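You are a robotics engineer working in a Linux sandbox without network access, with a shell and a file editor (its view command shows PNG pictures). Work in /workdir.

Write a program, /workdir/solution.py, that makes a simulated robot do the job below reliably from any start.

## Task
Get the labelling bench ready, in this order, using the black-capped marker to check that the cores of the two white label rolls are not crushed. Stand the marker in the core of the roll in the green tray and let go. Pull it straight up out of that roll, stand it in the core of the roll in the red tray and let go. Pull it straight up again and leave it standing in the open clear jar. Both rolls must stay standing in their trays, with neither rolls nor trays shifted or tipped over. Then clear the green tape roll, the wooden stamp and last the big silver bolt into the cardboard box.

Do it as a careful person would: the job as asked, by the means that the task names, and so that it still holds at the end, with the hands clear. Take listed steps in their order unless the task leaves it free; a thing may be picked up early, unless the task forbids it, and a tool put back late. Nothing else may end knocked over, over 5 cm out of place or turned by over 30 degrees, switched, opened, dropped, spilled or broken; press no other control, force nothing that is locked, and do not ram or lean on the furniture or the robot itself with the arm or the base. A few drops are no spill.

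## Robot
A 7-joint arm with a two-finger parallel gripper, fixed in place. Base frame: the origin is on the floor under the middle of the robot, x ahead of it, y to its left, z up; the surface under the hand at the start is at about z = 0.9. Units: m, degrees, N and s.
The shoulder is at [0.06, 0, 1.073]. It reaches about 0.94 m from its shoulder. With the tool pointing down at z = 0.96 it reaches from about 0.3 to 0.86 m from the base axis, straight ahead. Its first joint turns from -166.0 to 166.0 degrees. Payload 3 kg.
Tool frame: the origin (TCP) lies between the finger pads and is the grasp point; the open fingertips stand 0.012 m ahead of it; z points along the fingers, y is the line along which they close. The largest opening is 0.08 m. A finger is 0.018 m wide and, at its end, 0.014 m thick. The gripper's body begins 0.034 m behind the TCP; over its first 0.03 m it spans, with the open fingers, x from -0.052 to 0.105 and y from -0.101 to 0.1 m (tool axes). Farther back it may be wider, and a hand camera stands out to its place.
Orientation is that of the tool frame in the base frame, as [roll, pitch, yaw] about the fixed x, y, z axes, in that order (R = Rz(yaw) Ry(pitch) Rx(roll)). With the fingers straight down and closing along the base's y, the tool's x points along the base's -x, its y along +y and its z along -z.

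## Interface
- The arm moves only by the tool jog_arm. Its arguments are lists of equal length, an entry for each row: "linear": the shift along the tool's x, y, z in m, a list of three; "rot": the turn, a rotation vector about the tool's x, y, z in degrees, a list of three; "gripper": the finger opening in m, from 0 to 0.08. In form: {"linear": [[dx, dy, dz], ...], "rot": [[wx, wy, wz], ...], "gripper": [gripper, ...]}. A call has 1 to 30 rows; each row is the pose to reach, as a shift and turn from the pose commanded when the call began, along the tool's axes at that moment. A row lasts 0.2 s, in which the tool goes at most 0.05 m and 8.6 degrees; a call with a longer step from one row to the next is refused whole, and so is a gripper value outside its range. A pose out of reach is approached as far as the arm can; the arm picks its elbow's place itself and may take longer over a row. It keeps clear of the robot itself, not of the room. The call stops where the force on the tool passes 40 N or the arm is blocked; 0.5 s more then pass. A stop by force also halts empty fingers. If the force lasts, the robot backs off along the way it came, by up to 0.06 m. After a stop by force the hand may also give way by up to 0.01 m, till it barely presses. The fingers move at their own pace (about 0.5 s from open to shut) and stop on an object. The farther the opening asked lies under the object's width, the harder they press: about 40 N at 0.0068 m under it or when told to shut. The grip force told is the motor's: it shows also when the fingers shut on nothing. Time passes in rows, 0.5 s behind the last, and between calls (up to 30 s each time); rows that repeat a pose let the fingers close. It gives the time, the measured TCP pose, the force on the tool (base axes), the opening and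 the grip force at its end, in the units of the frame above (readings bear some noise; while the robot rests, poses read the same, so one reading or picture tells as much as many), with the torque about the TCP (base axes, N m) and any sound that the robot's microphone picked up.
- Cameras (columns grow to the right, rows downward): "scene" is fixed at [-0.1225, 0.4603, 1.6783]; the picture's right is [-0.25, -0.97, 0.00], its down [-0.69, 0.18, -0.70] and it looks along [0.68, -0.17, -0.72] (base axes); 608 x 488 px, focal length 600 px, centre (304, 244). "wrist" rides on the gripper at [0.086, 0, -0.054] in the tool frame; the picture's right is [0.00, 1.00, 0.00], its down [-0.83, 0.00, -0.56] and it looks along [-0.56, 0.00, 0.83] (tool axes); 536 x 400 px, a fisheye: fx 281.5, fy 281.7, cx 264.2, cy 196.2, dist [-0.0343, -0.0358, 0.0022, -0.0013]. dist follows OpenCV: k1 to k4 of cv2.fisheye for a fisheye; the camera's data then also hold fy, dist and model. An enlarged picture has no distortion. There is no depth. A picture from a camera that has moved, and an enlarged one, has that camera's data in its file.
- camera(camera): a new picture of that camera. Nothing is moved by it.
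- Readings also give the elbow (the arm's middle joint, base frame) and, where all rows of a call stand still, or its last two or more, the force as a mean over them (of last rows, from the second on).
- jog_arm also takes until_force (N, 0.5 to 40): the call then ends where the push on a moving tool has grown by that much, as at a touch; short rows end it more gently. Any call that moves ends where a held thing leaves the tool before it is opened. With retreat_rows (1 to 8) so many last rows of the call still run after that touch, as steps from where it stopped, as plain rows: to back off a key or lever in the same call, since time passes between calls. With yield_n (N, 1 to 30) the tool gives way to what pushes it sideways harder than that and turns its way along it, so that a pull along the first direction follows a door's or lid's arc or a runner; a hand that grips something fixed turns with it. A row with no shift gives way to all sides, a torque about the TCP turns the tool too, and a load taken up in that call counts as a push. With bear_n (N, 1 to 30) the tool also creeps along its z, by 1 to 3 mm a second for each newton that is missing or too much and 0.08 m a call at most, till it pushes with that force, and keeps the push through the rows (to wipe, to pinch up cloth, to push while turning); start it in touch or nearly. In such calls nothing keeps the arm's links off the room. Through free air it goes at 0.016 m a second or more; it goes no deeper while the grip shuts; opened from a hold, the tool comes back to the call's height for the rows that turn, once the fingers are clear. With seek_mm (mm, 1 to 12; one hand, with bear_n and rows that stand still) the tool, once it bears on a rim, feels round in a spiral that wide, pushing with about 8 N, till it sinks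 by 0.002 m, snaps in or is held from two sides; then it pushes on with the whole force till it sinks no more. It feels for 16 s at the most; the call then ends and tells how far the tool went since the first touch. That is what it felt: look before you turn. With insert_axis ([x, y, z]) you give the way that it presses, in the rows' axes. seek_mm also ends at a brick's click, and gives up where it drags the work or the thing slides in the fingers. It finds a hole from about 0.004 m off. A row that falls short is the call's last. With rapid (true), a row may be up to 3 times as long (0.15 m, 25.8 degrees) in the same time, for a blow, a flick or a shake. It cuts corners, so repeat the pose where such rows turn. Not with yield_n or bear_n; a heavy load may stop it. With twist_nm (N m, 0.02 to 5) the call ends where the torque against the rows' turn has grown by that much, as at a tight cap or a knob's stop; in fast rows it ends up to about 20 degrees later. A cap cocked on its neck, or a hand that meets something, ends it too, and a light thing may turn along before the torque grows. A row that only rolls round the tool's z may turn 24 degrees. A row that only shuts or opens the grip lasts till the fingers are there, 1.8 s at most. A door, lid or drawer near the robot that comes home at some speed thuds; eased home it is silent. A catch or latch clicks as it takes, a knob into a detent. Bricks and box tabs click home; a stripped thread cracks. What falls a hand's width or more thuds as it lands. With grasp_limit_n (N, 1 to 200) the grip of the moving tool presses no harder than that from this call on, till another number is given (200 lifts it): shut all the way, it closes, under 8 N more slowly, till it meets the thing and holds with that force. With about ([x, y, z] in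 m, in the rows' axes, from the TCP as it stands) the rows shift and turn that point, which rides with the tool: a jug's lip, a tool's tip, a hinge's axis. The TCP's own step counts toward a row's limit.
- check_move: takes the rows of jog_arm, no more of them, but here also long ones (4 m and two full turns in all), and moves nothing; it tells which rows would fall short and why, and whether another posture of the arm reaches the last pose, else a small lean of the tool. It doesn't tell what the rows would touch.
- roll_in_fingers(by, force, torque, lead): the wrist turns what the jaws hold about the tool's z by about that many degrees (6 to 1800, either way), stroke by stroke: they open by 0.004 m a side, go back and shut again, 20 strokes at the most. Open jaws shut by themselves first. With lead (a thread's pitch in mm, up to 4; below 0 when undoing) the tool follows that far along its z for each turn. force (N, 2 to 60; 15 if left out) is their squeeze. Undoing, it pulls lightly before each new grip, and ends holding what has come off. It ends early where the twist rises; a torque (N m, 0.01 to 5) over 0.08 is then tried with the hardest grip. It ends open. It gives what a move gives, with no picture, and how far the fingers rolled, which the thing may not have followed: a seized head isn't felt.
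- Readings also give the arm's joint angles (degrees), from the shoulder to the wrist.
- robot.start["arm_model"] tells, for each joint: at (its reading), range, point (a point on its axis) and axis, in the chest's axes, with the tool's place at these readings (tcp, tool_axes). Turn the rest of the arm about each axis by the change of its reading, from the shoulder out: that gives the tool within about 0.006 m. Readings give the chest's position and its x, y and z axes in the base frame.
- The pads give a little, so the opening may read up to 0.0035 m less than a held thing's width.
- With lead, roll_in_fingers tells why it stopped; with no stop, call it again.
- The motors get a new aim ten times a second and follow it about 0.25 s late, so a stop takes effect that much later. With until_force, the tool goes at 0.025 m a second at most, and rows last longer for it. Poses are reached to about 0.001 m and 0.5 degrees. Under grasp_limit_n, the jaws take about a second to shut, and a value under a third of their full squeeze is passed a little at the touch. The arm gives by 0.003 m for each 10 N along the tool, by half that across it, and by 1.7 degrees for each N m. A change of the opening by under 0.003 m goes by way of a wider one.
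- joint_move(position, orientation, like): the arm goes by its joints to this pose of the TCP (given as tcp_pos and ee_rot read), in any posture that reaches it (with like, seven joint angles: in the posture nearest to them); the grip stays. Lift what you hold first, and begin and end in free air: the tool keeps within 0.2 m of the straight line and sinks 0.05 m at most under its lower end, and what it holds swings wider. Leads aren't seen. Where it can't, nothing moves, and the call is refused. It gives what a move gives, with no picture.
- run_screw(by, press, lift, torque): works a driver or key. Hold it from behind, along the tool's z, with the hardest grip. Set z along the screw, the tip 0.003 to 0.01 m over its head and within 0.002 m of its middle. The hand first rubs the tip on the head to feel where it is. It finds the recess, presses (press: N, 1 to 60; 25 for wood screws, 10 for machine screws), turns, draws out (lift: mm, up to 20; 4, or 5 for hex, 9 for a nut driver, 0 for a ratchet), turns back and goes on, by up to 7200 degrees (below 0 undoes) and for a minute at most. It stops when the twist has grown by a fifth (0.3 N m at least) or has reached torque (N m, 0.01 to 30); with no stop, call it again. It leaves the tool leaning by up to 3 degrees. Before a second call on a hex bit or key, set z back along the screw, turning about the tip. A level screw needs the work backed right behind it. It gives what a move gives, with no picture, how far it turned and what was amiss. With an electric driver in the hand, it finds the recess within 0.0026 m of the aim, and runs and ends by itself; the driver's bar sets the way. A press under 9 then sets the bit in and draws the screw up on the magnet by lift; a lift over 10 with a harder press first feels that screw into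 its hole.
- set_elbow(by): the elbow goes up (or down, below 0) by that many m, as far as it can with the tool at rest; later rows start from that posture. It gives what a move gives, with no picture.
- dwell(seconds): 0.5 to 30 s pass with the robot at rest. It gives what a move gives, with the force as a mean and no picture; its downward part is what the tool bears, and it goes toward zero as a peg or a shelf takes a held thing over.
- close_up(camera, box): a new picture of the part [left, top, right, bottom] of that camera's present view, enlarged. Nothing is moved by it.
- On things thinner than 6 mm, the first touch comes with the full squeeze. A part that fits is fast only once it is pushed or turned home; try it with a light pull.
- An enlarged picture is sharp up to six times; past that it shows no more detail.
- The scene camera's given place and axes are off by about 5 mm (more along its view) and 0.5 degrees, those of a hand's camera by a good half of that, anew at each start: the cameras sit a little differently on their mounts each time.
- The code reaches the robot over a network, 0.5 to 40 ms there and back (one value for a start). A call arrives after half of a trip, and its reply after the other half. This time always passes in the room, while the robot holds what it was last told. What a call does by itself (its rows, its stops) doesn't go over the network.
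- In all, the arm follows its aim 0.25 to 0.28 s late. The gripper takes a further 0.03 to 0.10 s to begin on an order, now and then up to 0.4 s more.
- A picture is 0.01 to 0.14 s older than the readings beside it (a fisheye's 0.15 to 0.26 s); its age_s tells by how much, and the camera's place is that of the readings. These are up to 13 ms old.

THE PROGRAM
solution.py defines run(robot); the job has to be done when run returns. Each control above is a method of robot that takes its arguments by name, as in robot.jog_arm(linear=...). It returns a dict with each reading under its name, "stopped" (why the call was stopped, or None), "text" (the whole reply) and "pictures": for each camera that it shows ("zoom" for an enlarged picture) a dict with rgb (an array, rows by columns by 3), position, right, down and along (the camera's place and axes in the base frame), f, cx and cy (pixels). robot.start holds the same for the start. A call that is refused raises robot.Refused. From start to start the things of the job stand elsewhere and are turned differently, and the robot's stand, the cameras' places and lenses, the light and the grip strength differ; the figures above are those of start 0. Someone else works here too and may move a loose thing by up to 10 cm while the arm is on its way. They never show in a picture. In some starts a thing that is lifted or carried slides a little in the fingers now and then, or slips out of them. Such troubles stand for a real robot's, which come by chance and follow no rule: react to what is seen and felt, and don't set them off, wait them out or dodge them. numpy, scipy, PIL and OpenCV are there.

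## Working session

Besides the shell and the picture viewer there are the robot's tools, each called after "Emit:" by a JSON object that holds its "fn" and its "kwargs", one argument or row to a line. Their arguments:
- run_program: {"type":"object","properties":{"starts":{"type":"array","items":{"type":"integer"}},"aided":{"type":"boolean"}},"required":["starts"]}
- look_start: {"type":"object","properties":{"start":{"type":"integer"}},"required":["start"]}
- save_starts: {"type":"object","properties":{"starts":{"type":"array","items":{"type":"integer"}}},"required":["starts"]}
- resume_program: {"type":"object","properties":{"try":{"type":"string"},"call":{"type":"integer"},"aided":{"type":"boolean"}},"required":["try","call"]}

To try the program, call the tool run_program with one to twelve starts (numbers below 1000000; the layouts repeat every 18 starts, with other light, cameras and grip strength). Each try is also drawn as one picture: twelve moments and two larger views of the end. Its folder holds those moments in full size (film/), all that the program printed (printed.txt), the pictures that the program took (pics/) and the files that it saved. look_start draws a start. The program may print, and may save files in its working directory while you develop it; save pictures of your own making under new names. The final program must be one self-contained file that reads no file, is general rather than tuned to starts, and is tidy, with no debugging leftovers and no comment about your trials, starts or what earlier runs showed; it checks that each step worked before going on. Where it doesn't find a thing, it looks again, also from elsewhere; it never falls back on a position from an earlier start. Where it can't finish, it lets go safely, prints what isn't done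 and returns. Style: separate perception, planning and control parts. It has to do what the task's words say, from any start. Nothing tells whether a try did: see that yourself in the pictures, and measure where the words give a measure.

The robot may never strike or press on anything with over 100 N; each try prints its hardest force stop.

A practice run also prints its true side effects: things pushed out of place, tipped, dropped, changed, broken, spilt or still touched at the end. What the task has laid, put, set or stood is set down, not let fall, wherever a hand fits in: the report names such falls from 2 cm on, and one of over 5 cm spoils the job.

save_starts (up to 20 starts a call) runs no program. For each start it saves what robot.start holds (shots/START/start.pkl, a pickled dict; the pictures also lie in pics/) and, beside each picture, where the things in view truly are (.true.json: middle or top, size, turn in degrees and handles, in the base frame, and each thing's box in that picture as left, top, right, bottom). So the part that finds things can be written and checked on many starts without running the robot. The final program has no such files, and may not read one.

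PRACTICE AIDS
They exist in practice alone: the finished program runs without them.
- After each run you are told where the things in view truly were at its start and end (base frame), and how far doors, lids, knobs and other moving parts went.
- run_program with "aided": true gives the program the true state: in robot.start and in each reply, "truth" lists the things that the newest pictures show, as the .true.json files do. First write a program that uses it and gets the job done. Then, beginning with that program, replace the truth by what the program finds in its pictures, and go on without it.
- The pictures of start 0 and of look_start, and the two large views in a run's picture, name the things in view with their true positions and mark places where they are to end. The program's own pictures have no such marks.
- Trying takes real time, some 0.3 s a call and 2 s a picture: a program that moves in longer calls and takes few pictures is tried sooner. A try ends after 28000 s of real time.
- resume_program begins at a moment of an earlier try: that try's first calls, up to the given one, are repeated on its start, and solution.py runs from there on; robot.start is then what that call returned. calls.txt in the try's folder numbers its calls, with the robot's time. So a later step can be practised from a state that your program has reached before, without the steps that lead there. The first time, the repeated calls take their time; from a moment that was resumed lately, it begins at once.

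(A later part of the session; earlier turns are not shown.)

```bash
cd /workdir; cat src/e_job.py
```

```text
# ==================================================================================================
# The job: what is known of the bench
# ==================================================================================================

class World:
    """The things on the bench as they were last seen."""

    def __init__(self):
        self.mount, self.bench = Pose(), NOMINAL_BENCH
        self.things = {}
        self.boxed = []
        self.furniture = self.bare = np.zeros((0, 3))

    def __getitem__(self, name):
        if name not in self.things:
            raise Setback(f"the {name} was not found")
        return self.things[name]

    def others(self, name):
        """The things that can hide the named one."""
        own_pair = {name, name.replace("roll", "tray"), name.replace("tray", "roll")}
        if name == "box":
            own_pair.update(self.boxed)
        return [thing for other, thing in self.things.items() if other not in own_pair]

    def obstacles(self, without=()):
        tops = [thing.top for name, thing in self.things.items() if name not in without]
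        return Obstacles(self.bench, np.vstack(tops + [self.furniture]))

    def search(self, name, views, near, reach, fallen=False, surer_by=0.0):
        """Looks for a thing in some views, and notes it if it is found."""
        before = self.things.get(name)
        shapes = [before.shape] if before else [SHAPES[name]] + fallen * FALLEN.get(name, [])
        found = [find_on_bench(views, shape, self.bench, near, reach, self.others(name),
                               before and before.pose) for shape in shapes]
        thing = max((thing for thing in found
                     if thing and thing.match >= thing.shape.least_match + surer_by),
                    key=lambda thing: thing.match, default=None)
        if thing:
            self.things[name] = thing
        if thing and before and name == "box":
            for inside in self.boxed:
                self.move(inside, displacement(before, thing))
        return thing

    def move(self, name, motion):
        self.things[name] = Thing(self[name].shape, motion @ self[name].pose)

    def search_all(self, names, views, middle, fallen=False):
        for name in names:
            tray = self.things.get(name.replace("roll", "tray")) if "roll" in name else None
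            if tray:
                self.search(name, views, tray.middle, 0.03)
            elif "roll" not in name:
                self.search(name, views, middle, 0.55, fallen)

    def is_missing(self, name, view, strictness=1.0):
        """Whether a view shows a thing's place, and the thing not there."""
        thing = self[name]
        fit = OutlineFit([view], [view.unhidden(self.others(name))], thing.shape, thing.pose)
        match = fit.match(thing.pose)
        return match is not None and match < strictness * thing.shape.least_match

    def track(self, view, but=()):
        """Follows up the things that a view does not show where they were."""
        for name, thing in list(self.things.items()):
            near = np.linalg.norm(thing.middle - view.camera.p) < 0.45
            if near and name not in (*but, *self.boxed) and self.is_missing(name, view):
                self.search(name, [view], thing.middle, 0.13, surer_by=0.15)


# ==================================================================================================
# The job: getting about, looking and handling
# ==================================================================================================

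SURVEY_HEIGHT = 1.26
# Radius, degrees from the middle of the work, the camera's side from outward, lean.
SURVEY = [(0.46, 30, 180, 0), (0.48, 0, 180, 0), (0.52, -27, 180, 0), (0.66, -14, 270, 12),
          (0.64, 20, 110, 12)]
WIDER_SURVEY = [(0.45, 55, 180, 0), (0.42, 15, 180, 25), (0.42, -15, 180, 25), (0.5, -55, 180, 0)]
EMPTY_WIDTH = 0.004


class Worker:
    """The arm together with what it knows of the bench and of the thing in its fingers."""

    def __init__(self, robot):
        self.arm, self.kinematics, self.world = Arm(robot), Kinematics(robot.start), World()
        self.azimuth = self.work_azimuth(View(robot.start["pictures"]["scene"]))
        self.middle = self.kinematics.from_polar(0.62, self.azimuth, 0)
        self.held_name = self.held = None       # the thing in the fingers, posed in the tool frame
        self.taken_as = np.eye(3)               # the tool's orientation as it took that thing
        self.lost = set()                       # things that are no longer where they were noted
        self.marker_in = None
        self.failed_grasps = []

    # ---- getting about

    def travel(self, goal):
        """Goes to a pose over all obstacles; False if no way was found."""
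        paths = routes(self.kinematics, self.world.obstacles(), self.arm.pose, self.arm.joints,
                       goal, self.arm.width, self.held)
        path = next((path for path in paths if self.arm.can_follow(path + [goal])), None)
        if path is None:
            return False
        if path[0].p[2] > self.arm.pose.p[2] + 0.002:
            self.arm.move(path[0])
        self.arm.follow(path[1:])
        if path[-1].p[2] > goal.p[2] + 0.002:
            self.arm.move(goal)
        if abs(self.arm.joints[2]) > np.radians(35):
            self.arm.raise_elbow()
        return True

    def ease_posture(self):
        """Brings the elbow back up, high over the bench, if it has wandered to one side."""
        if abs(self.arm.joints[2]) < np.radians(28):
            return
        azimuth = self.kinematics.polar(self.arm.pose.p)[1]
        aloft = Pose(self.kinematics.from_polar(0.5, azimuth, SURVEY_HEIGHT), self.arm.pose.R)
        joints = self.kinematics.posture(aloft)
        if joints is not None:
            if not self.travel(aloft):
                self.arm.rise(max(0, SURVEY_HEIGHT - 0.08 - self.arm.pose.p[2]))
            self.arm.change_posture(aloft, joints)

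    def travel_to_any(self, poses, what):
        for pose in itertools.islice(poses, 12):
            if self.travel(pose):
                return pose
        raise Setback(f"there is no free way to {what}")

    # ---- looking

    def look(self):
        """A view from here; the things in it that have been moved are followed up."""
        view = self.arm.look(self.world.mount)
        if self.held:
            view.clear = view.unhidden([Thing(self.held.shape, view.tool @ self.held.pose)])
        self.world.track(view, but=[*self.lost, self.marker_in and "marker"])
        return view

    def look_at(self, point, distance=0.2, side=0.0, **options):
        """A view of a point from the robot's side of it, or from so far round it."""
        yaw = self.kinematics.polar(point)[1] + np.pi + side
        self.travel_to_any(viewpoints(self.kinematics, self.world.obstacles(), point, distance, yaw,
                                      self.arm.width, self.held, **options), "a viewpoint")
        return self.look()

    def work_azimuth(self, scene):
        """The direction from the robot in which the scene camera shows the trays and the box."""
        def find(name, near, reach):
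            return find_on_bench([scene], SHAPES[name], NOMINAL_BENCH, near, reach)

        ahead = self.kinematics.from_polar(0.3, self.kinematics.polar(self.arm.pose.p)[1], 0)
        green, red = (find(name, ahead, 0.85) for name in ("green tray", "red tray"))
        box = green and find("box", green.middle, 0.5)
        ends = [red, box] if red and box else [green or red]
        return np.mean([self.kinematics.polar(end.middle if end else ahead)[1] for end in ends])

    def views_from_above(self, stations):
        if self.arm.pose.p[2] < SURVEY_HEIGHT and not self.world.things:
            self.arm.move(self.arm.pose.at_height(SURVEY_HEIGHT))
        views = []
        for radius, offset, side, lean in stations:
            azimuth = self.azimuth + np.radians(offset)
            if self.travel(Pose(self.kinematics.from_polar(radius, azimuth, SURVEY_HEIGHT),
                                tool_down(azimuth + np.radians(side), np.radians(lean)))):
                views.append(self.arm.look(self.world.mount))
        return views

    def recalibrate(self, views):
        self.world.mount, self.world.bench = calibrate(views, self.middle)
        for view in views:
            view.camera = view.given @ self.world.mount

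    def map_furniture(self, views):
        world = self.world
        world.furniture, world.bare = survey_bench(views, world.bench, self.middle, world.things.values())

    def survey(self):
        """Finds all the things and the furniture, and how the camera sits on the hand."""
        world = self.world
        views = self.views_from_above(SURVEY)
        self.recalibrate(views)
        world.search_all(SHAPES, views, self.middle)
        missing = [name for name in SHAPES if name not in world.things]
        if missing:
            views += self.views_from_above(WIDER_SURVEY)
            world.search_all(missing, views, self.middle)
        self.map_furniture(views)
        views += [self.look_at(world["green roll"].middle, 0.24, np.radians(side), leans=leans)
                  for side, leans in ((-80, (24, 12)), (0, (-12, 0)), (110, (24, 12)))]
        self.recalibrate(views)
        for name, thing in list(world.things.items()):
            world.search(name, views, thing.middle, 0.02)
        self.map_furniture(views)

    def find_nearby(self, name):
        """Looks for a thing round where it was noted; tells whether it is there."""
        self.lost.add(name)
        last = self.world[name]
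        views = [self.look_at(last.middle, 0.3, side) for side in (-0.9, 0.9)]
        del self.world.things[name]
        if self.world.search(name, views, last.middle, 0.25, fallen=True):
            self.lost.discard(name)
        return name in self.world.things

    def find_again(self, name):
        """Looks for a thing round where it was, and then over the whole bench."""
        if name in self.world.things and self.find_nearby(name):
            return
        views = []
        for stations in (SURVEY, WIDER_SURVEY):
            views += self.views_from_above(stations)
            self.world.search_all([name], views, self.middle, fallen=True)
            if name in self.world.things:
                self.lost.discard(name)
                return
        raise Setback(f"the {name} was not found")

    def measure(self, name, view):
        """Measures a thing anew in a close view, or looks for it if it is not there."""
        if not any(self.world.search(name, [view], self.world[name].middle, reach)
                   for reach in (0.02, 0.13)):
            self.find_again(name)

    def remeasure(self, name, distance=0.2, **options):
        """Goes to look at a thing from close by, till it is found where it is expected."""
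        for _ in range(3):
            if name in self.lost or name not in self.world.things:
                self.find_again(name)
            before = self.world[name]
            view = self.look_at(before.middle, distance, **options)
            self.measure(name, view)
            if same_place(before, self.world[name], 0.025):
                return view
        raise Setback(f"the {name} does not stay in place")

    # ---- taking hold and letting go

    def grasps(self, name, choices, rise=HOVER):
        """The grasps that can be done, best first; those like a failed one come last."""
        for choice, failed in itertools.product(choices, self.failed_grasps):
            if (np.linalg.norm(choice.pose.p - failed.p) < 0.02
                    and angle_between(choice.pose.R, failed.R) < 0.4):
                choice.cost += 5
        return feasible(self.kinematics, self.world.obstacles([name]), choices, rise)

    def pick(self, name, plan):
        """Takes a thing off the bench by the first of plan()'s grasps; False if there is none."""
        self.arm.set_fingers(OPEN)
        self.remeasure(name)
        for _ in range(4):
            grasp = next((grasp for grasp in itertools.islice(plan(), 8)
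                          if self.travel(grasp.pose.shifted(UP * HOVER))), None)
            if grasp is None:
                return False
            before = self.world[name]
            self.measure(name, self.look())
            if not same_place(before, self.world[name]):
                continue
            pose = displacement(before, self.world[name]) @ grasp.pose
            if self.world.obstacles([name]).lift_needed(hand_boxes(pose, grasp.opening), 0.001) > 0.001:
                continue
            self.arm.set_fingers(grasp.opening)
            self.come_down(name, pose)
            self.close_on(name, grasp.width)
            self.arm.rise(0.03)
            self.check_hold()
            return True
        raise Setback(f"the {name} does not stay in place")

    def come_down(self, name, pose):
        """Lowers the open fingers round a thing; for the thin bolt, right down to the bench."""
        self.arm.move(pose.shifted(UP * 0.035), 0.02)
        self.arm.settle(pose.shifted(UP * 0.035))
        if not self.marker_in or name != "marker":
            if self.world.is_missing(name, self.arm.look(self.world.mount), 0.5):
                raise Setback(f"the {name} is no longer under the fingers")
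        self.failed_grasps.append(pose)         # until the thing is held
        onto_bench = name == "bolt"
        touched = self.arm.feel(pose.shifted(UP * 0.003 * onto_bench))
        if onto_bench and not touched:
            touched = self.arm.feel(pose.shifted(-UP * 0.004), 0.0007, 2)
        if touched and self.arm.pose.p[2] > pose.p[2] + 0.004:
            raise Setback("the fingers met something on their way down")
        if touched:
            self.arm.rise(0.001)

    def close_on(self, name, width):
        self.arm.grip()
        if abs(self.arm.width - width) > 0.007:
            raise Setback(f"the fingers closed to {self.arm.width:.3f} m, not on the {name}")
        thing = self.world.things.pop(name)
        self.held_name, self.held = name, Thing(thing.shape, self.arm.pose.inverse() @ thing.pose)
        self.taken_as, self.failed_grasps = self.arm.pose.R, []

    def check_hold(self):
        if self.arm.width < EMPTY_WIDTH:
            raise Setback(f"the {self.held_name} has slipped out of the fingers")

    def let_go(self, opening):
        self.world.things[self.held_name] = Thing(self.held.shape, self.arm.pose @ self.held.pose)
        self.held_name = self.held = None
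        self.arm.set_fingers(min(opening, OPEN))

    def set_down(self, suits=lambda thing: True):
        """Sets the held thing down on open bench, in a place that suits."""
        world, opening = self.world, self.arm.width + 0.02
        obstacles = world.obstacles()
        for pose in layings(self.held, self.taken_as, self.arm.pose.p, world.bare, world.bench):
            laid = Thing(self.held.shape, pose @ self.held.pose)
< truncated lines 314-316 >
...HOVER)
                    and self.travel(pose.shifted(UP * 0.035))):
                self.arm.feel(pose.shifted(UP * 0.001), 0.002)
                self.check_hold()
                self.let_go(opening)
                self.arm.rise(HOVER)
                return
        raise Setback(f"there is no free place for the {self.held_name}")

    def back_off(self):
        """Takes stock after a setback and brings the hand up into free air."""
        if self.held and self.arm.width < EMPTY_WIDTH:
            name = self.held_name
            self.let_go(0.01)
            self.lost.add(name)
            self.world.move(name, Pose(UP * (self.world.bench - self.world[name].top[:, 2].min())))
        elif not self.held and self.arm.opening == 0:
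            self.arm.set_fingers(min(OPEN, self.arm.width + 0.014))
        below = self.world.bench + 0.2 - self.arm.pose.p[2]
        if below > 0:
            self.arm.feel(self.arm.pose.shifted(UP * min(below, 0.1)), 0.005, 10)


# ==================================================================================================
# The job: its steps
# ==================================================================================================

# The floor's and the rim's height, and the most that the marker can lean inside.
HOLDERS = {"green roll": (TRAY_FLOOR, ROLL_TOP, 0.2), "red roll": (TRAY_FLOOR, ROLL_TOP, 0.2),
           "jar": (JAR_FLOOR, JAR_TOP, 0.56)}
GRASPS = {"tape": tape_grasps, "stamp": stamp_grasps, "bolt": bolt_grasps}
LEAST_CHANGE = 120      # square millimetres of the box's inside that a new thing changes at least
TRIES = 7


class Job(Worker):
    def __init__(self, robot):
        super().__init__(robot)
        self.box_before = None          # the box's inside before the thing in hand went in
        self.blocked_spots = []         # where the hand has met something in the box

    def steps(self):
        return ([("find the things on the bench", self.survey)]
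                + [(f"stand the marker in the {name}", functools.partial(self.stand_marker, name))
                   for name in HOLDERS]
                + [(f"put the {name} in the box", functools.partial(self.put_in_box, name))
                   for name in GRASPS])

    def attempt(self, step):
        """Does a step, trying again after each setback; False if it could not be done."""
        for _ in range(TRIES):
            with contextlib.suppress(Setback):
                self.ease_posture()
            try:
                step()
                return True
            except Setback as setback:
                print("setback:", setback)
                with contextlib.suppress(Setback):
                    self.back_off()
        return False

    def finish(self):
        """Leaves the hand empty and clear of everything."""
        if self.held:
            self.set_down()
        self.back_off()
        self.arm.set_fingers(OPEN)

    # ---- the marker

    def foot(self, holder):
        return np.append(self.world[holder].pose.p[:2], self.world.bench + HOLDERS[holder][0])

    def stands(self, holder, held, now):
        floor, rim, _ = HOLDERS[holder]
        return feasible(self.kinematics, self.world.obstacles(["marker"]),
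                        marker_stands(held, self.foot(holder), now), rim - floor + 0.04)

    def see_marker_in(self, holder):
        """Whether the marker stands in a holder; notes where it is if so."""
        _, rim, most_lean = HOLDERS[holder]
        for side in (0, 1.2):
            view = self.look_at(self.foot(holder) + UP * 0.09, 0.2, side, leans=(0, -12))
            marker = find_standing_marker(view, self.foot(holder), rim, most_lean)
            if marker:
                self.world.things["marker"], self.marker_in = marker, holder
                self.lost.discard("marker")
                return True
        self.lost.add("marker")
        self.marker_in = None
        return False

    def locate_marker(self):
        """Finds the marker again, in one of its holders or else on the bench."""
        last, self.marker_in = self.world.things.get("marker"), None
        nearby = [holder for holder in HOLDERS
                  if last is None or np.linalg.norm((last.middle - self.foot(holder))[:2]) < 0.08]
        if not any(self.see_marker_in(holder) for holder in nearby):
            self.find_again("marker")

    def take_lying_marker(self):
        """Takes the marker by its cap, after laying it elsewhere if it is hemmed in."""
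        def grasps(kind):
            return self.grasps("marker", kind(self.world["marker"], self.world.bench))

        def easy_to_take(marker):
            return abs(marker.pose.R[2, 2]) < 0.3 and any(grasp.cost < 2.5 for grasp in self.grasps(
                "marker", [choice for choice in marker_grasps_to_stand(marker, self.world.bench)
                           if choice.cost < 1]))

        for _ in range(3):
            if self.held:
                self.set_down(easy_to_take)
            if self.pick("marker", lambda: grasps(marker_grasps_to_stand)):
                return
            if not self.pick("marker", lambda: grasps(marker_grasps_to_shift)):
                break
        raise Setback("there is no free way to take hold of the marker")

    def pull_marker_out(self, next_holder):
        holder, marker = self.marker_in, self.world["marker"]
        _, rim, most_lean = HOLDERS[holder]
        upright = Pose(marker.pose.p)

        def leads_on(pose):
            held = Thing(marker.shape, pose.inverse() @ upright)
            return any(self.stands(next_holder, held, pose))

        self.arm.set_fingers(OPEN)
        choices = marker_grasps_from_above(marker, self.world[holder])
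        for choice in choices:
            choice.cost += angle_between(choice.pose.R, self.arm.pose.R) / 2
        hover = self.travel_to_any((choice.pose.shifted(UP * 0.055)
                                    for choice in self.grasps("marker", choices, 0.11)
                                    if leads_on(choice.pose)), "the marker's cap")
        marker = find_standing_marker(self.look(), self.foot(holder), rim, most_lean)
        if marker is None:
            self.lost.add("marker")
            self.failed_grasps.append(hover.shifted(-UP * 0.055))
            raise Setback(f"the marker is no longer in the {holder}")
        self.world.things["marker"] = marker
        grasp = min(marker_grasps_from_above(marker, self.world[holder]),
                    key=lambda choice: angle_between(choice.pose.R, hover.R))
        self.come_down("marker", grasp.pose)
        self.close_on("marker", grasp.width)
        self.lift_marker_out()

    def lift_marker_out(self):
        """Pulls the marker straight up, far enough for its tail to clear the rim after a slide."""
        holder = self.marker_in
        top = self.world.bench + HOLDERS[holder][1] + MARKER_LENGTH + 0.012
        if self.arm.feel(self.arm.pose.at_height(top), 0.005, 6):
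            raise Setback(f"the marker did not come out of the {holder}")
        self.check_hold()
        self.marker_in = None

    def measure_held_marker(self):
        """Measures how the marker sits in the fingers; tells how far its tail has moved."""
        view = self.look()
        self.check_hold()
        axis = self.held.pose.R[:, 2]
        between_pads = Pose(self.held.pose.p * [1, 0, 1],
                            turn(swing(axis, unit(axis * [1, 0, 1]))) @ self.held.pose.R)
        pose = find_held_marker(view, between_pads)
        if pose is None:
            raise Setback("the marker cannot be made out in the fingers")
        before, self.held = self.held, Thing(self.held.shape, pose)
        return np.linalg.norm(pose.p - before.pose.p)

    def bring_marker_to(self, holder):
        """Makes sure of a holder's place and brings the marker upright over it."""
        floor, rim, _ = HOLDERS[holder]
        self.remeasure(holder, 0.24)
        self.check_hold()
        self.travel_to_any((stand.pose.shifted(UP * (rim - floor + 0.03))
                            for stand in self.stands(holder, self.held, self.arm.pose)), f"the {holder}")

    def lower_marker_into(self, holder):
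        floor, rim, _ = HOLDERS[holder]
        aimed_at = self.world[holder]

        def tail_at(height):
            foot = self.foot(holder) + UP * (height - floor)
            return marker_stands(self.held, foot, self.arm.pose)[0].pose

        for _ in range(4):
            self.arm.settle(tail_at(rim + 0.015))
            if self.measure_held_marker() < 0.0012:
                break
        if not same_place(aimed_at, self.world[holder]):
            raise Setback(f"the {holder} has been moved")
        self.world.things[holder] = aimed_at
        self.arm.settle(tail_at(rim + 0.008))
        if self.arm.feel(tail_at(rim - 0.01), 0.0015, 2) or self.arm.feel(tail_at(floor + 0.025)):
            raise Setback(f"the marker met something on its way into the {holder}")
        self.arm.feel(tail_at(floor - 0.008), 0.002, 2)
        self.check_hold()

    def stand_marker(self, holder):
        if "marker" in self.lost:
            self.locate_marker()
        if self.marker_in == holder:
            return
        if self.held and self.marker_in:
            self.lift_marker_out()
        elif self.marker_in:
            self.pull_marker_out(holder)
        elif not self.held or not any(self.stands(holder, self.held, self.arm.pose)):
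            self.take_lying_marker()
        self.measure_held_marker()
        self.bring_marker_to(holder)
        self.lower_marker_into(holder)
        self.let_go(0.05)
        self.marker_in = holder
        self.arm.rise(0.055)
        self.arm.set_fingers(OPEN)
        if not self.see_marker_in(holder):
            raise Setback(f"the marker is not seen standing in the {holder}")

    # ---- the box

    def placements(self, name, held, taken_as, width):
        world = self.world
        choices = box_placements(self.kinematics, world.obstacles([name]), world["box"],
                                 [world[other] for other in world.boxed], held,
                                 np.arcsin(taken_as[2, 0]), width + 0.008,
                                 tilt_cost=9 if name == "stamp" else 2, keep_room=name == "tape")
        return (choice for choice in choices
                if all(np.linalg.norm(choice.pose.p[:2] - spot) > 0.006 for spot in self.blocked_spots))

    def grasps_for_box(self, name):
        """Grasps on a thing, ranked also by how well they let the hand leave it in the box."""
        thing, ranked, places, good_enough = self.world[name], [], {}, np.inf
        for grasp in self.grasps(name, GRASPS[name](thing, self.world.bench), HOVER):
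            held = Thing(thing.shape, grasp.pose.inverse() @ thing.pose)
            corners = held.pose.apply(thing.shape.corners)
            kind = tuple(np.round(np.append(corners.min(0), corners.max(0)) / 0.005))
            if grasp.cost > good_enough or (ranked and len(places) >= 70):
                break
            if kind not in places:
                places[kind] = next(self.placements(name, held, grasp.pose.R, grasp.width), None)
            if places[kind]:
                cost = grasp.cost + places[kind].cost
                ranked.append((cost, grasp))
                good_enough = min(good_enough, cost - fall_cost(min(places[kind].fall, 0.04)) + 0.5)
        return [grasp for _, grasp in sorted(ranked, key=lambda entry: entry[0])]

    def look_into_box(self):
        """The box's inside from straight above, where the flaps hide none of it."""
        self.arm.set_fingers(OPEN)
        view = self.remeasure("box", 0.22, side=np.radians(130), leans=(24, 12, 0))
        return box_pattern(view, self.world["box"])

    def arrived_in_box(self, name, noted, may_be_hidden=False):
        """Whether the box shows something new; if so, notes the thing as being in it."""
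        pattern = self.look_into_box()
        if changed_area(self.box_before, pattern) < LEAST_CHANGE and not may_be_hidden:
            return False
        self.world.things[name] = noted
        self.world.boxed.append(name)
        self.lost.discard(name)
        self.box_before, self.blocked_spots = pattern, []
        return True

    def carry_over_box(self, name):
        """Carries the held thing to above its place in the box, and tells that place."""
        for _ in range(3):
            choices = self.placements(name, self.held, self.taken_as, self.arm.width)
            choice = next((choice for choice in itertools.islice(choices, 12)
                           if self.travel(choice.pose.shifted(UP * (BOX_HOVER - choice.fall)))), None)
            if choice is None:
                raise Setback(f"there is no free way into the box for the {name}")
            self.check_hold()
            before = self.world["box"]
            self.measure("box", self.look())
            if same_place(before, self.world["box"], 0.008):
                return replace(choice, pose=displacement(before, self.world["box"]) @ choice.pose)
        raise Setback("the box does not stay in place")

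    def lower_into_box(self, name, place):
        self.arm.settle(place.pose.shifted(UP * (BOX_HOVER - 0.005 - place.fall)))
        if not self.arm.feel(place.pose.shifted(UP * 0.008)):
            self.arm.feel(place.pose.shifted(-UP * 0.004 * (place.fall < 0.002)), 0.001, 2)
        self.check_hold()
        short_by = self.arm.pose.p[2] - place.pose.p[2]
        fall = place.fall + short_by
        if fall > MOST_FALL + 0.004 or (short_by > 0.007 and len(self.blocked_spots) < 2):
            self.blocked_spots.append(place.pose.p[:2])
            raise Setback(f"the {name} met something on its way into the box")
        self.let_go(place.opening)
        self.world.move(name, Pose(-UP * fall))
        self.lost.add(name)
        self.arm.rise(0.075)

    def put_in_box(self, name):
        world = self.world
        if self.box_before is None:
            self.box_before = self.look_into_box()
        if name in self.lost and name in world.things:
            noted = world[name]
            from_box = np.abs(world["box"].pose.local(noted.middle)[:2])
            if (not self.find_nearby(name) and np.linalg.norm(from_box) < 0.2
                    and self.arrived_in_box(name, noted, np.all(from_box < BOX_INSIDE - 0.005))):
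                return
        if not self.held and not self.pick(name, lambda: self.grasps_for_box(name)):
            raise Setback(f"there is no free way to take hold of the {name}")
        self.lower_into_box(name, self.carry_over_box(name))
        if not self.arrived_in_box(name, world[name]):
            raise Setback(f"the {name} is not seen in the box")


def run(robot):
    job = Job(robot)
    steps = job.steps()
    while steps and job.attempt(steps[0][1]):
        print("done:", steps.pop(0)[0])
    job.attempt(job.finish)
    for words, _ in steps:
        print("NOT done:", words)
```

```bash
cd /workdir; cat src/a_geometry.py
```

```text
"""Gets the labelling bench ready.

The marker is stood in the roll in the green tray, then in the roll in the red tray, then in the
jar; after that the tape, the stamp and the bolt go into the cardboard box.

The parts, in order: geometry, shapes, perception, planning, control, the job. Lengths are in
metres, and angles are in radians unless they are named as degrees.
"""
import contextlib
import functools
import heapq
import itertools
from dataclasses import dataclass, replace

import cv2
import numpy as np
from scipy.ndimage import map_coordinates
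from scipy.optimize import least_squares, minimize
from scipy.spatial import ConvexHull, cKDTree
from scipy.spatial.transform import Rotation

# ==================================================================================================
# Geometry
# ==================================================================================================

X, Y, UP = np.eye(3)
NOMINAL_BENCH = 0.9


class Setback(Exception):
    """A step did not work out as planned; it may be tried again after a new look."""


class Pose:
    """A place p and an orientation R, whose columns are the frame's axes."""

    def __init__(self, p=(0, 0, 0), R=np.eye(3)):
        self.p, self.R = np.array(p, float), np.array(R, float)

    def __matmul__(self, other):
        return Pose(self.apply(other.p), self.R @ other.R)

    def apply(self, points):
        return np.asarray(points) @ self.R.T + self.p

    def local(self, points):
        return (np.asarray(points) - self.p) @ self.R

    def inverse(self):
        return Pose(-self.p @ self.R, self.R.T)

    def shifted(self, by):
        return Pose(self.p + by, self.R)

    def at_height(self, z):
        return Pose([self.p[0], self.p[1], z], self.R)


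def turn(rotvec):
    return cv2.Rodrigues(np.array(rotvec, float))[0]


def rotvec(R):
    return Rotation.from_matrix(R).as_rotvec()


def unit(v):
    return v / (np.linalg.norm(v, axis=-1, keepdims=True) + 1e-12)


def wrap(angle):
    return (angle + np.pi) % (2 * np.pi) - np.pi


def heading(v):
    return np.arctan2(v[1], v[0])


def swing(a, b):
    """The rotation vector of the shortest turn from direction a to direction b."""
    axis = np.cross(a, b)
    return unit(axis) * np.arctan2(np.linalg.norm(axis), a @ b)


def angle_between(A, B):
    return np.arccos(np.clip((np.trace(A.T @ B) - 1) / 2, -1, 1))


def full_circle(count):
    return np.arange(count) * 2 * np.pi / count


def tool_down(yaw, lean=0.0):
    """Fingers down with the camera's side toward yaw; a lean above 0 raises the camera."""
    return turn(UP * yaw) @ np.diag([1.0, -1.0, -1.0]) @ turn(Y * lean)


def circle(radius, z, count=20):
    angles = full_circle(count)
    return np.column_stack([radius * np.cos(angles), radius * np.sin(angles), np.full(count, z)])


def drum(radius, low, high):
    return np.vstack([circle(radius, low), circle(radius, high)])


def ball(radius, z):
    return np.vstack([circle(radius * np.cos(a), z + radius * np.sin(a), 12)
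                      for a in np.radians([-75, -45, -15, 15, 45, 75])])


def block(xs, ys, zs):
    return np.array(list(itertools.product(xs, ys, zs)), float)


def surface_points(corners, spacing=0.002):
    """Points spread over the surface of the convex hull of some corners."""
    points = []
    for a, b, c in corners[ConvexHull(corners, qhull_options="QJ").simplices]:
        n = int(max(np.linalg.norm(b - a), np.linalg.norm(c - a)) / spacing) + 1
        i, j = np.triu_indices(n + 1)
        points.append(a + np.outer(i / n, b - a) + np.outer((n - j) / n, c - a))
    points = np.vstack(points)
    return points[np.unique(np.round(points / spacing), axis=0, return_index=True)[1]]


def top_points(points, cell=0.004):
    """Of all the points over each cell of the bench, the highest."""
    points = points[np.argsort(-points[:, 2])]
    cells = np.round(points[:, :2] / cell) @ [1, 1e5]
    return points[np.unique(cells, return_index=True)[1]]


# ==================================================================================================
# Shapes of the things and of the hand
# ==================================================================================================

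@dataclass(eq=False)
class Shape:
    """Convex parts, each with the colour that it shows (None: any), drawn in this order."""
    parts: list
    level: float                    # height over the bench at which views from above agree best
    period: int = 360               # degrees of yaw after which it looks the same; 0 if round
    rest: Pose = Pose()             # how it rests on the bench
    least_match: float = 0.5
    most_hidden: float = 0.55       # the share of a part that may be out of sight
    solid: list = None              # the parts that the hand must avoid, if other than those seen
    slender: bool = False           # told from broad things of its colour by being narrow

    def corners(self):
        return np.vstack(self.solid or [corners for _, corners in self.parts])

    def surface(self):
        return np.vstack([surface_points(c) for c in self.solid or [c for _, c in self.parts]])

    def colours(self):
        return list(dict.fromkeys(colour for colour, _ in self.parts if colour))


@dataclass
class Thing:
    shape: Shape
    pose: Pose
    match: float = 1.0

    @property
    def parts(self):
        return [(colour, self.pose.apply(corners)) for colour, corners in self.shape.parts]

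    @property
    def middle(self):
        corners = self.shape.corners
        return self.pose.apply((corners.min(0) + corners.max(0)) / 2)

    def top(self):
        return top_points(self.pose.apply(self.shape.surface))


def displacement(before, after):
    """The level motion, with the least turn, that takes a thing from one sighting to another."""
    period, spin = np.radians(before.shape.period), heading((after.pose.R @ before.pose.R.T)[:, 0])
    rotation = turn(UP * ((spin + period / 2) % period - period / 2 if period else 0))
    return Pose((after.middle - rotation @ before.middle) * [1, 1, 0], rotation)


def same_place(before, after, tolerance=0.012):
    return (before.shape is after.shape and np.linalg.norm(before.middle - after.middle) < tolerance
            and angle_between(displacement(before, after).R, np.eye(3)) < 0.17)


def resting(parts, degrees):
    """The pose of some parts that are turned by a rotation vector and then set on the origin."""
    rotation = turn(np.radians(degrees))
    corners = np.vstack([corners for _, corners in parts]) @ rotation.T
    middle = (corners.min(0) + corners.max(0)) / 2
    return Pose([-middle[0], -middle[1], -corners[:, 2].min()], rotation)


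def box_sides():
    """The four walls and the four flaps of the cardboard box."""
    sides = []
    for out, half, quarter_turns in ((0.064, 0.0465, 0), (0.0465, 0.064, 1),
                                     (0.064, 0.0465, 2), (0.0465, 0.064, 3)):
        wall = block([out - 0.003, out], [-half, half], [0, 0.05])
        flap = block([out - 0.003, out], [0.002 - half, half - 0.002], [0.05, BOX_TOP])
        flap[flap[:, 2] > 0.06, 0] += 0.0115
        sides += [side @ turn(UP * quarter_turns * np.pi / 2).T for side in (wall, flap)]
    return sides


def tray_shape(colour):
    tray = block([-0.0525, 0.0525], [-0.0375, 0.0375], [0, 0.028])
    return Shape([(colour, tray), (None, drum(0.033, 0, ROLL_TOP))], 0.02, 180, solid=[tray])


# The marker's and the bolt's z runs along them, the marker's from its tail to its cap.
MARKER_LENGTH, TAIL_END, CAP_START = 0.135, 0.008, 0.0865
BARREL_RADIUS, CAP_RADIUS, CAP_END_RADIUS = 0.0083, 0.0086, 0.0068
ROLL_RADIUS, CORE_EDGE, ROLL_TOP, TRAY_FLOOR = 0.030, 0.0135, 0.062, 0.004
JAR_RING, JAR_TOP, JAR_FLOOR = 0.0665, 0.083, 0.003
BOX_INSIDE, BOX_FLOOR, BOX_TOP = np.array([0.061, 0.0435]), 0.003, 0.088
KNOB_HEIGHT, KNOB_RADIUS, BOLT_LENGTH = 0.062, 0.016, 0.058

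MARKER_PARTS = [("dark", drum(BARREL_RADIUS, 0, TAIL_END)),
                ("white", drum(BARREL_RADIUS, TAIL_END, CAP_START)),
                ("dark", np.vstack([drum(CAP_RADIUS, CAP_START, MARKER_LENGTH - 0.007),
                                    circle(CAP_END_RADIUS, MARKER_LENGTH)]))]
# The bolt's ends mirror the bench, so only a strip along its top is sure to look silver.
BOLT_PARTS = [(None, drum(0.006, 0, BOLT_LENGTH)),
              ("silver", block([-0.003], [-0.0048, 0.0048], [0, BOLT_LENGTH]))]
STAMP_PARTS = [("warm", block([-0.031, 0.031], [-0.014, 0.014], [0, 0.018])),
               ("warm", np.vstack([circle(0.0065, 0.018), circle(0.0065, 0.028), circle(0.011, 0.05)])),
               ("warm", ball(KNOB_RADIUS, KNOB_HEIGHT))]
TAPE_PARTS = [("green", drum(0.031, 0, 0.019)), ("not green", circle(0.017, 0.019))]
ROLL = Shape([("cream", circle(ROLL_RADIUS, ROLL_TOP)), ("not cream", circle(CORE_EDGE, ROLL_TOP))],
             ROLL_TOP, 0, solid=[drum(ROLL_RADIUS, 0, ROLL_TOP)])

SHAPES = {
    "green tray": tray_shape("green"),
    "red tray": tray_shape("red"),
    "green roll": ROLL,
    "red roll": ROLL,
    "jar": Shape([("blue", circle(0.0325, JAR_RING, 32)), (None, circle(0.028, JAR_RING, 32)),
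                  ("not blue", circle(0.025, JAR_RING))],
                 JAR_RING, 0, least_match=0.3, solid=[drum(0.038, 0, JAR_TOP)]),
    "box": Shape([("brown", corners) for corners in
                  box_sides() + [block([-0.064, 0.064], [-0.0465, 0.0465], [0, BOX_FLOOR])]],
                 0.05, 180, most_hidden=0.75, solid=box_sides()),
    "marker": Shape(MARKER_PARTS, 0.009, rest=resting(MARKER_PARTS, Y * 90), least_match=0.4),
    "tape": Shape(TAPE_PARTS, 0.017, 0),
    "stamp": Shape(STAMP_PARTS, 0.02, 180, least_match=0.45),
    "bolt": Shape(BOLT_PARTS, 0.009, 180, resting(BOLT_PARTS, Y * 90),
                  solid=[drum(0.008, 0, BOLT_LENGTH)], slender=True),
}
# Other ways in which things come to rest after a fall.
FALLEN = {
    "stamp": [Shape(STAMP_PARTS, 0.018, rest=resting(STAMP_PARTS, degrees), least_match=0.45)
              for degrees in (X * 88, Y * 108)],
    "tape": [Shape(TAPE_PARTS[:1], 0.035, 180, resting(TAPE_PARTS, Y * 90))],
}

OPEN, FINGERTIP, FINGER_HALF_WIDTH = 0.08, 0.012, 0.009
CAMERA_PLACE = np.array([0.086, 0.0, -0.055])
HAND_BODY = [((-0.021, 0.021), (-0.102, 0.102), (-0.070, -0.034)),      # palm
             ((-0.031, 0.031), (-0.102, 0.102), (-0.115, -0.070)),      # housing
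             ((-0.045, 0.045), (-0.102, 0.102), (-0.160, -0.105)),      # flange and handle
             ((-0.048, 0.048), (-0.048, 0.048), (-0.290, -0.160)),      # last link
             ((-0.052, -0.021), (-0.018, 0.018), (-0.078, -0.034)),     # block opposite the camera
             ((0.075, 0.108), (-0.014, 0.014), (-0.078, -0.040)),       # camera
             ((0.031, 0.080), (-0.008, 0.008), (-0.095, -0.060))]       # camera's stalk


def finger_spans(opening):
    """Both fingers as boxes in the tool frame: (x span, y span, z span) each."""
    sections = ((FINGER_HALF_WIDTH, 0.016, (0.0, FINGERTIP)), (0.010, 0.021, (-0.014, 0.0)),
                (0.011, 0.026, (-0.034, -0.014)))
    return [((-half, half), sorted([side * opening / 2, side * (opening / 2 + thickness)]), zs)
            for half, thickness, zs in sections for side in (-1, 1)]
```

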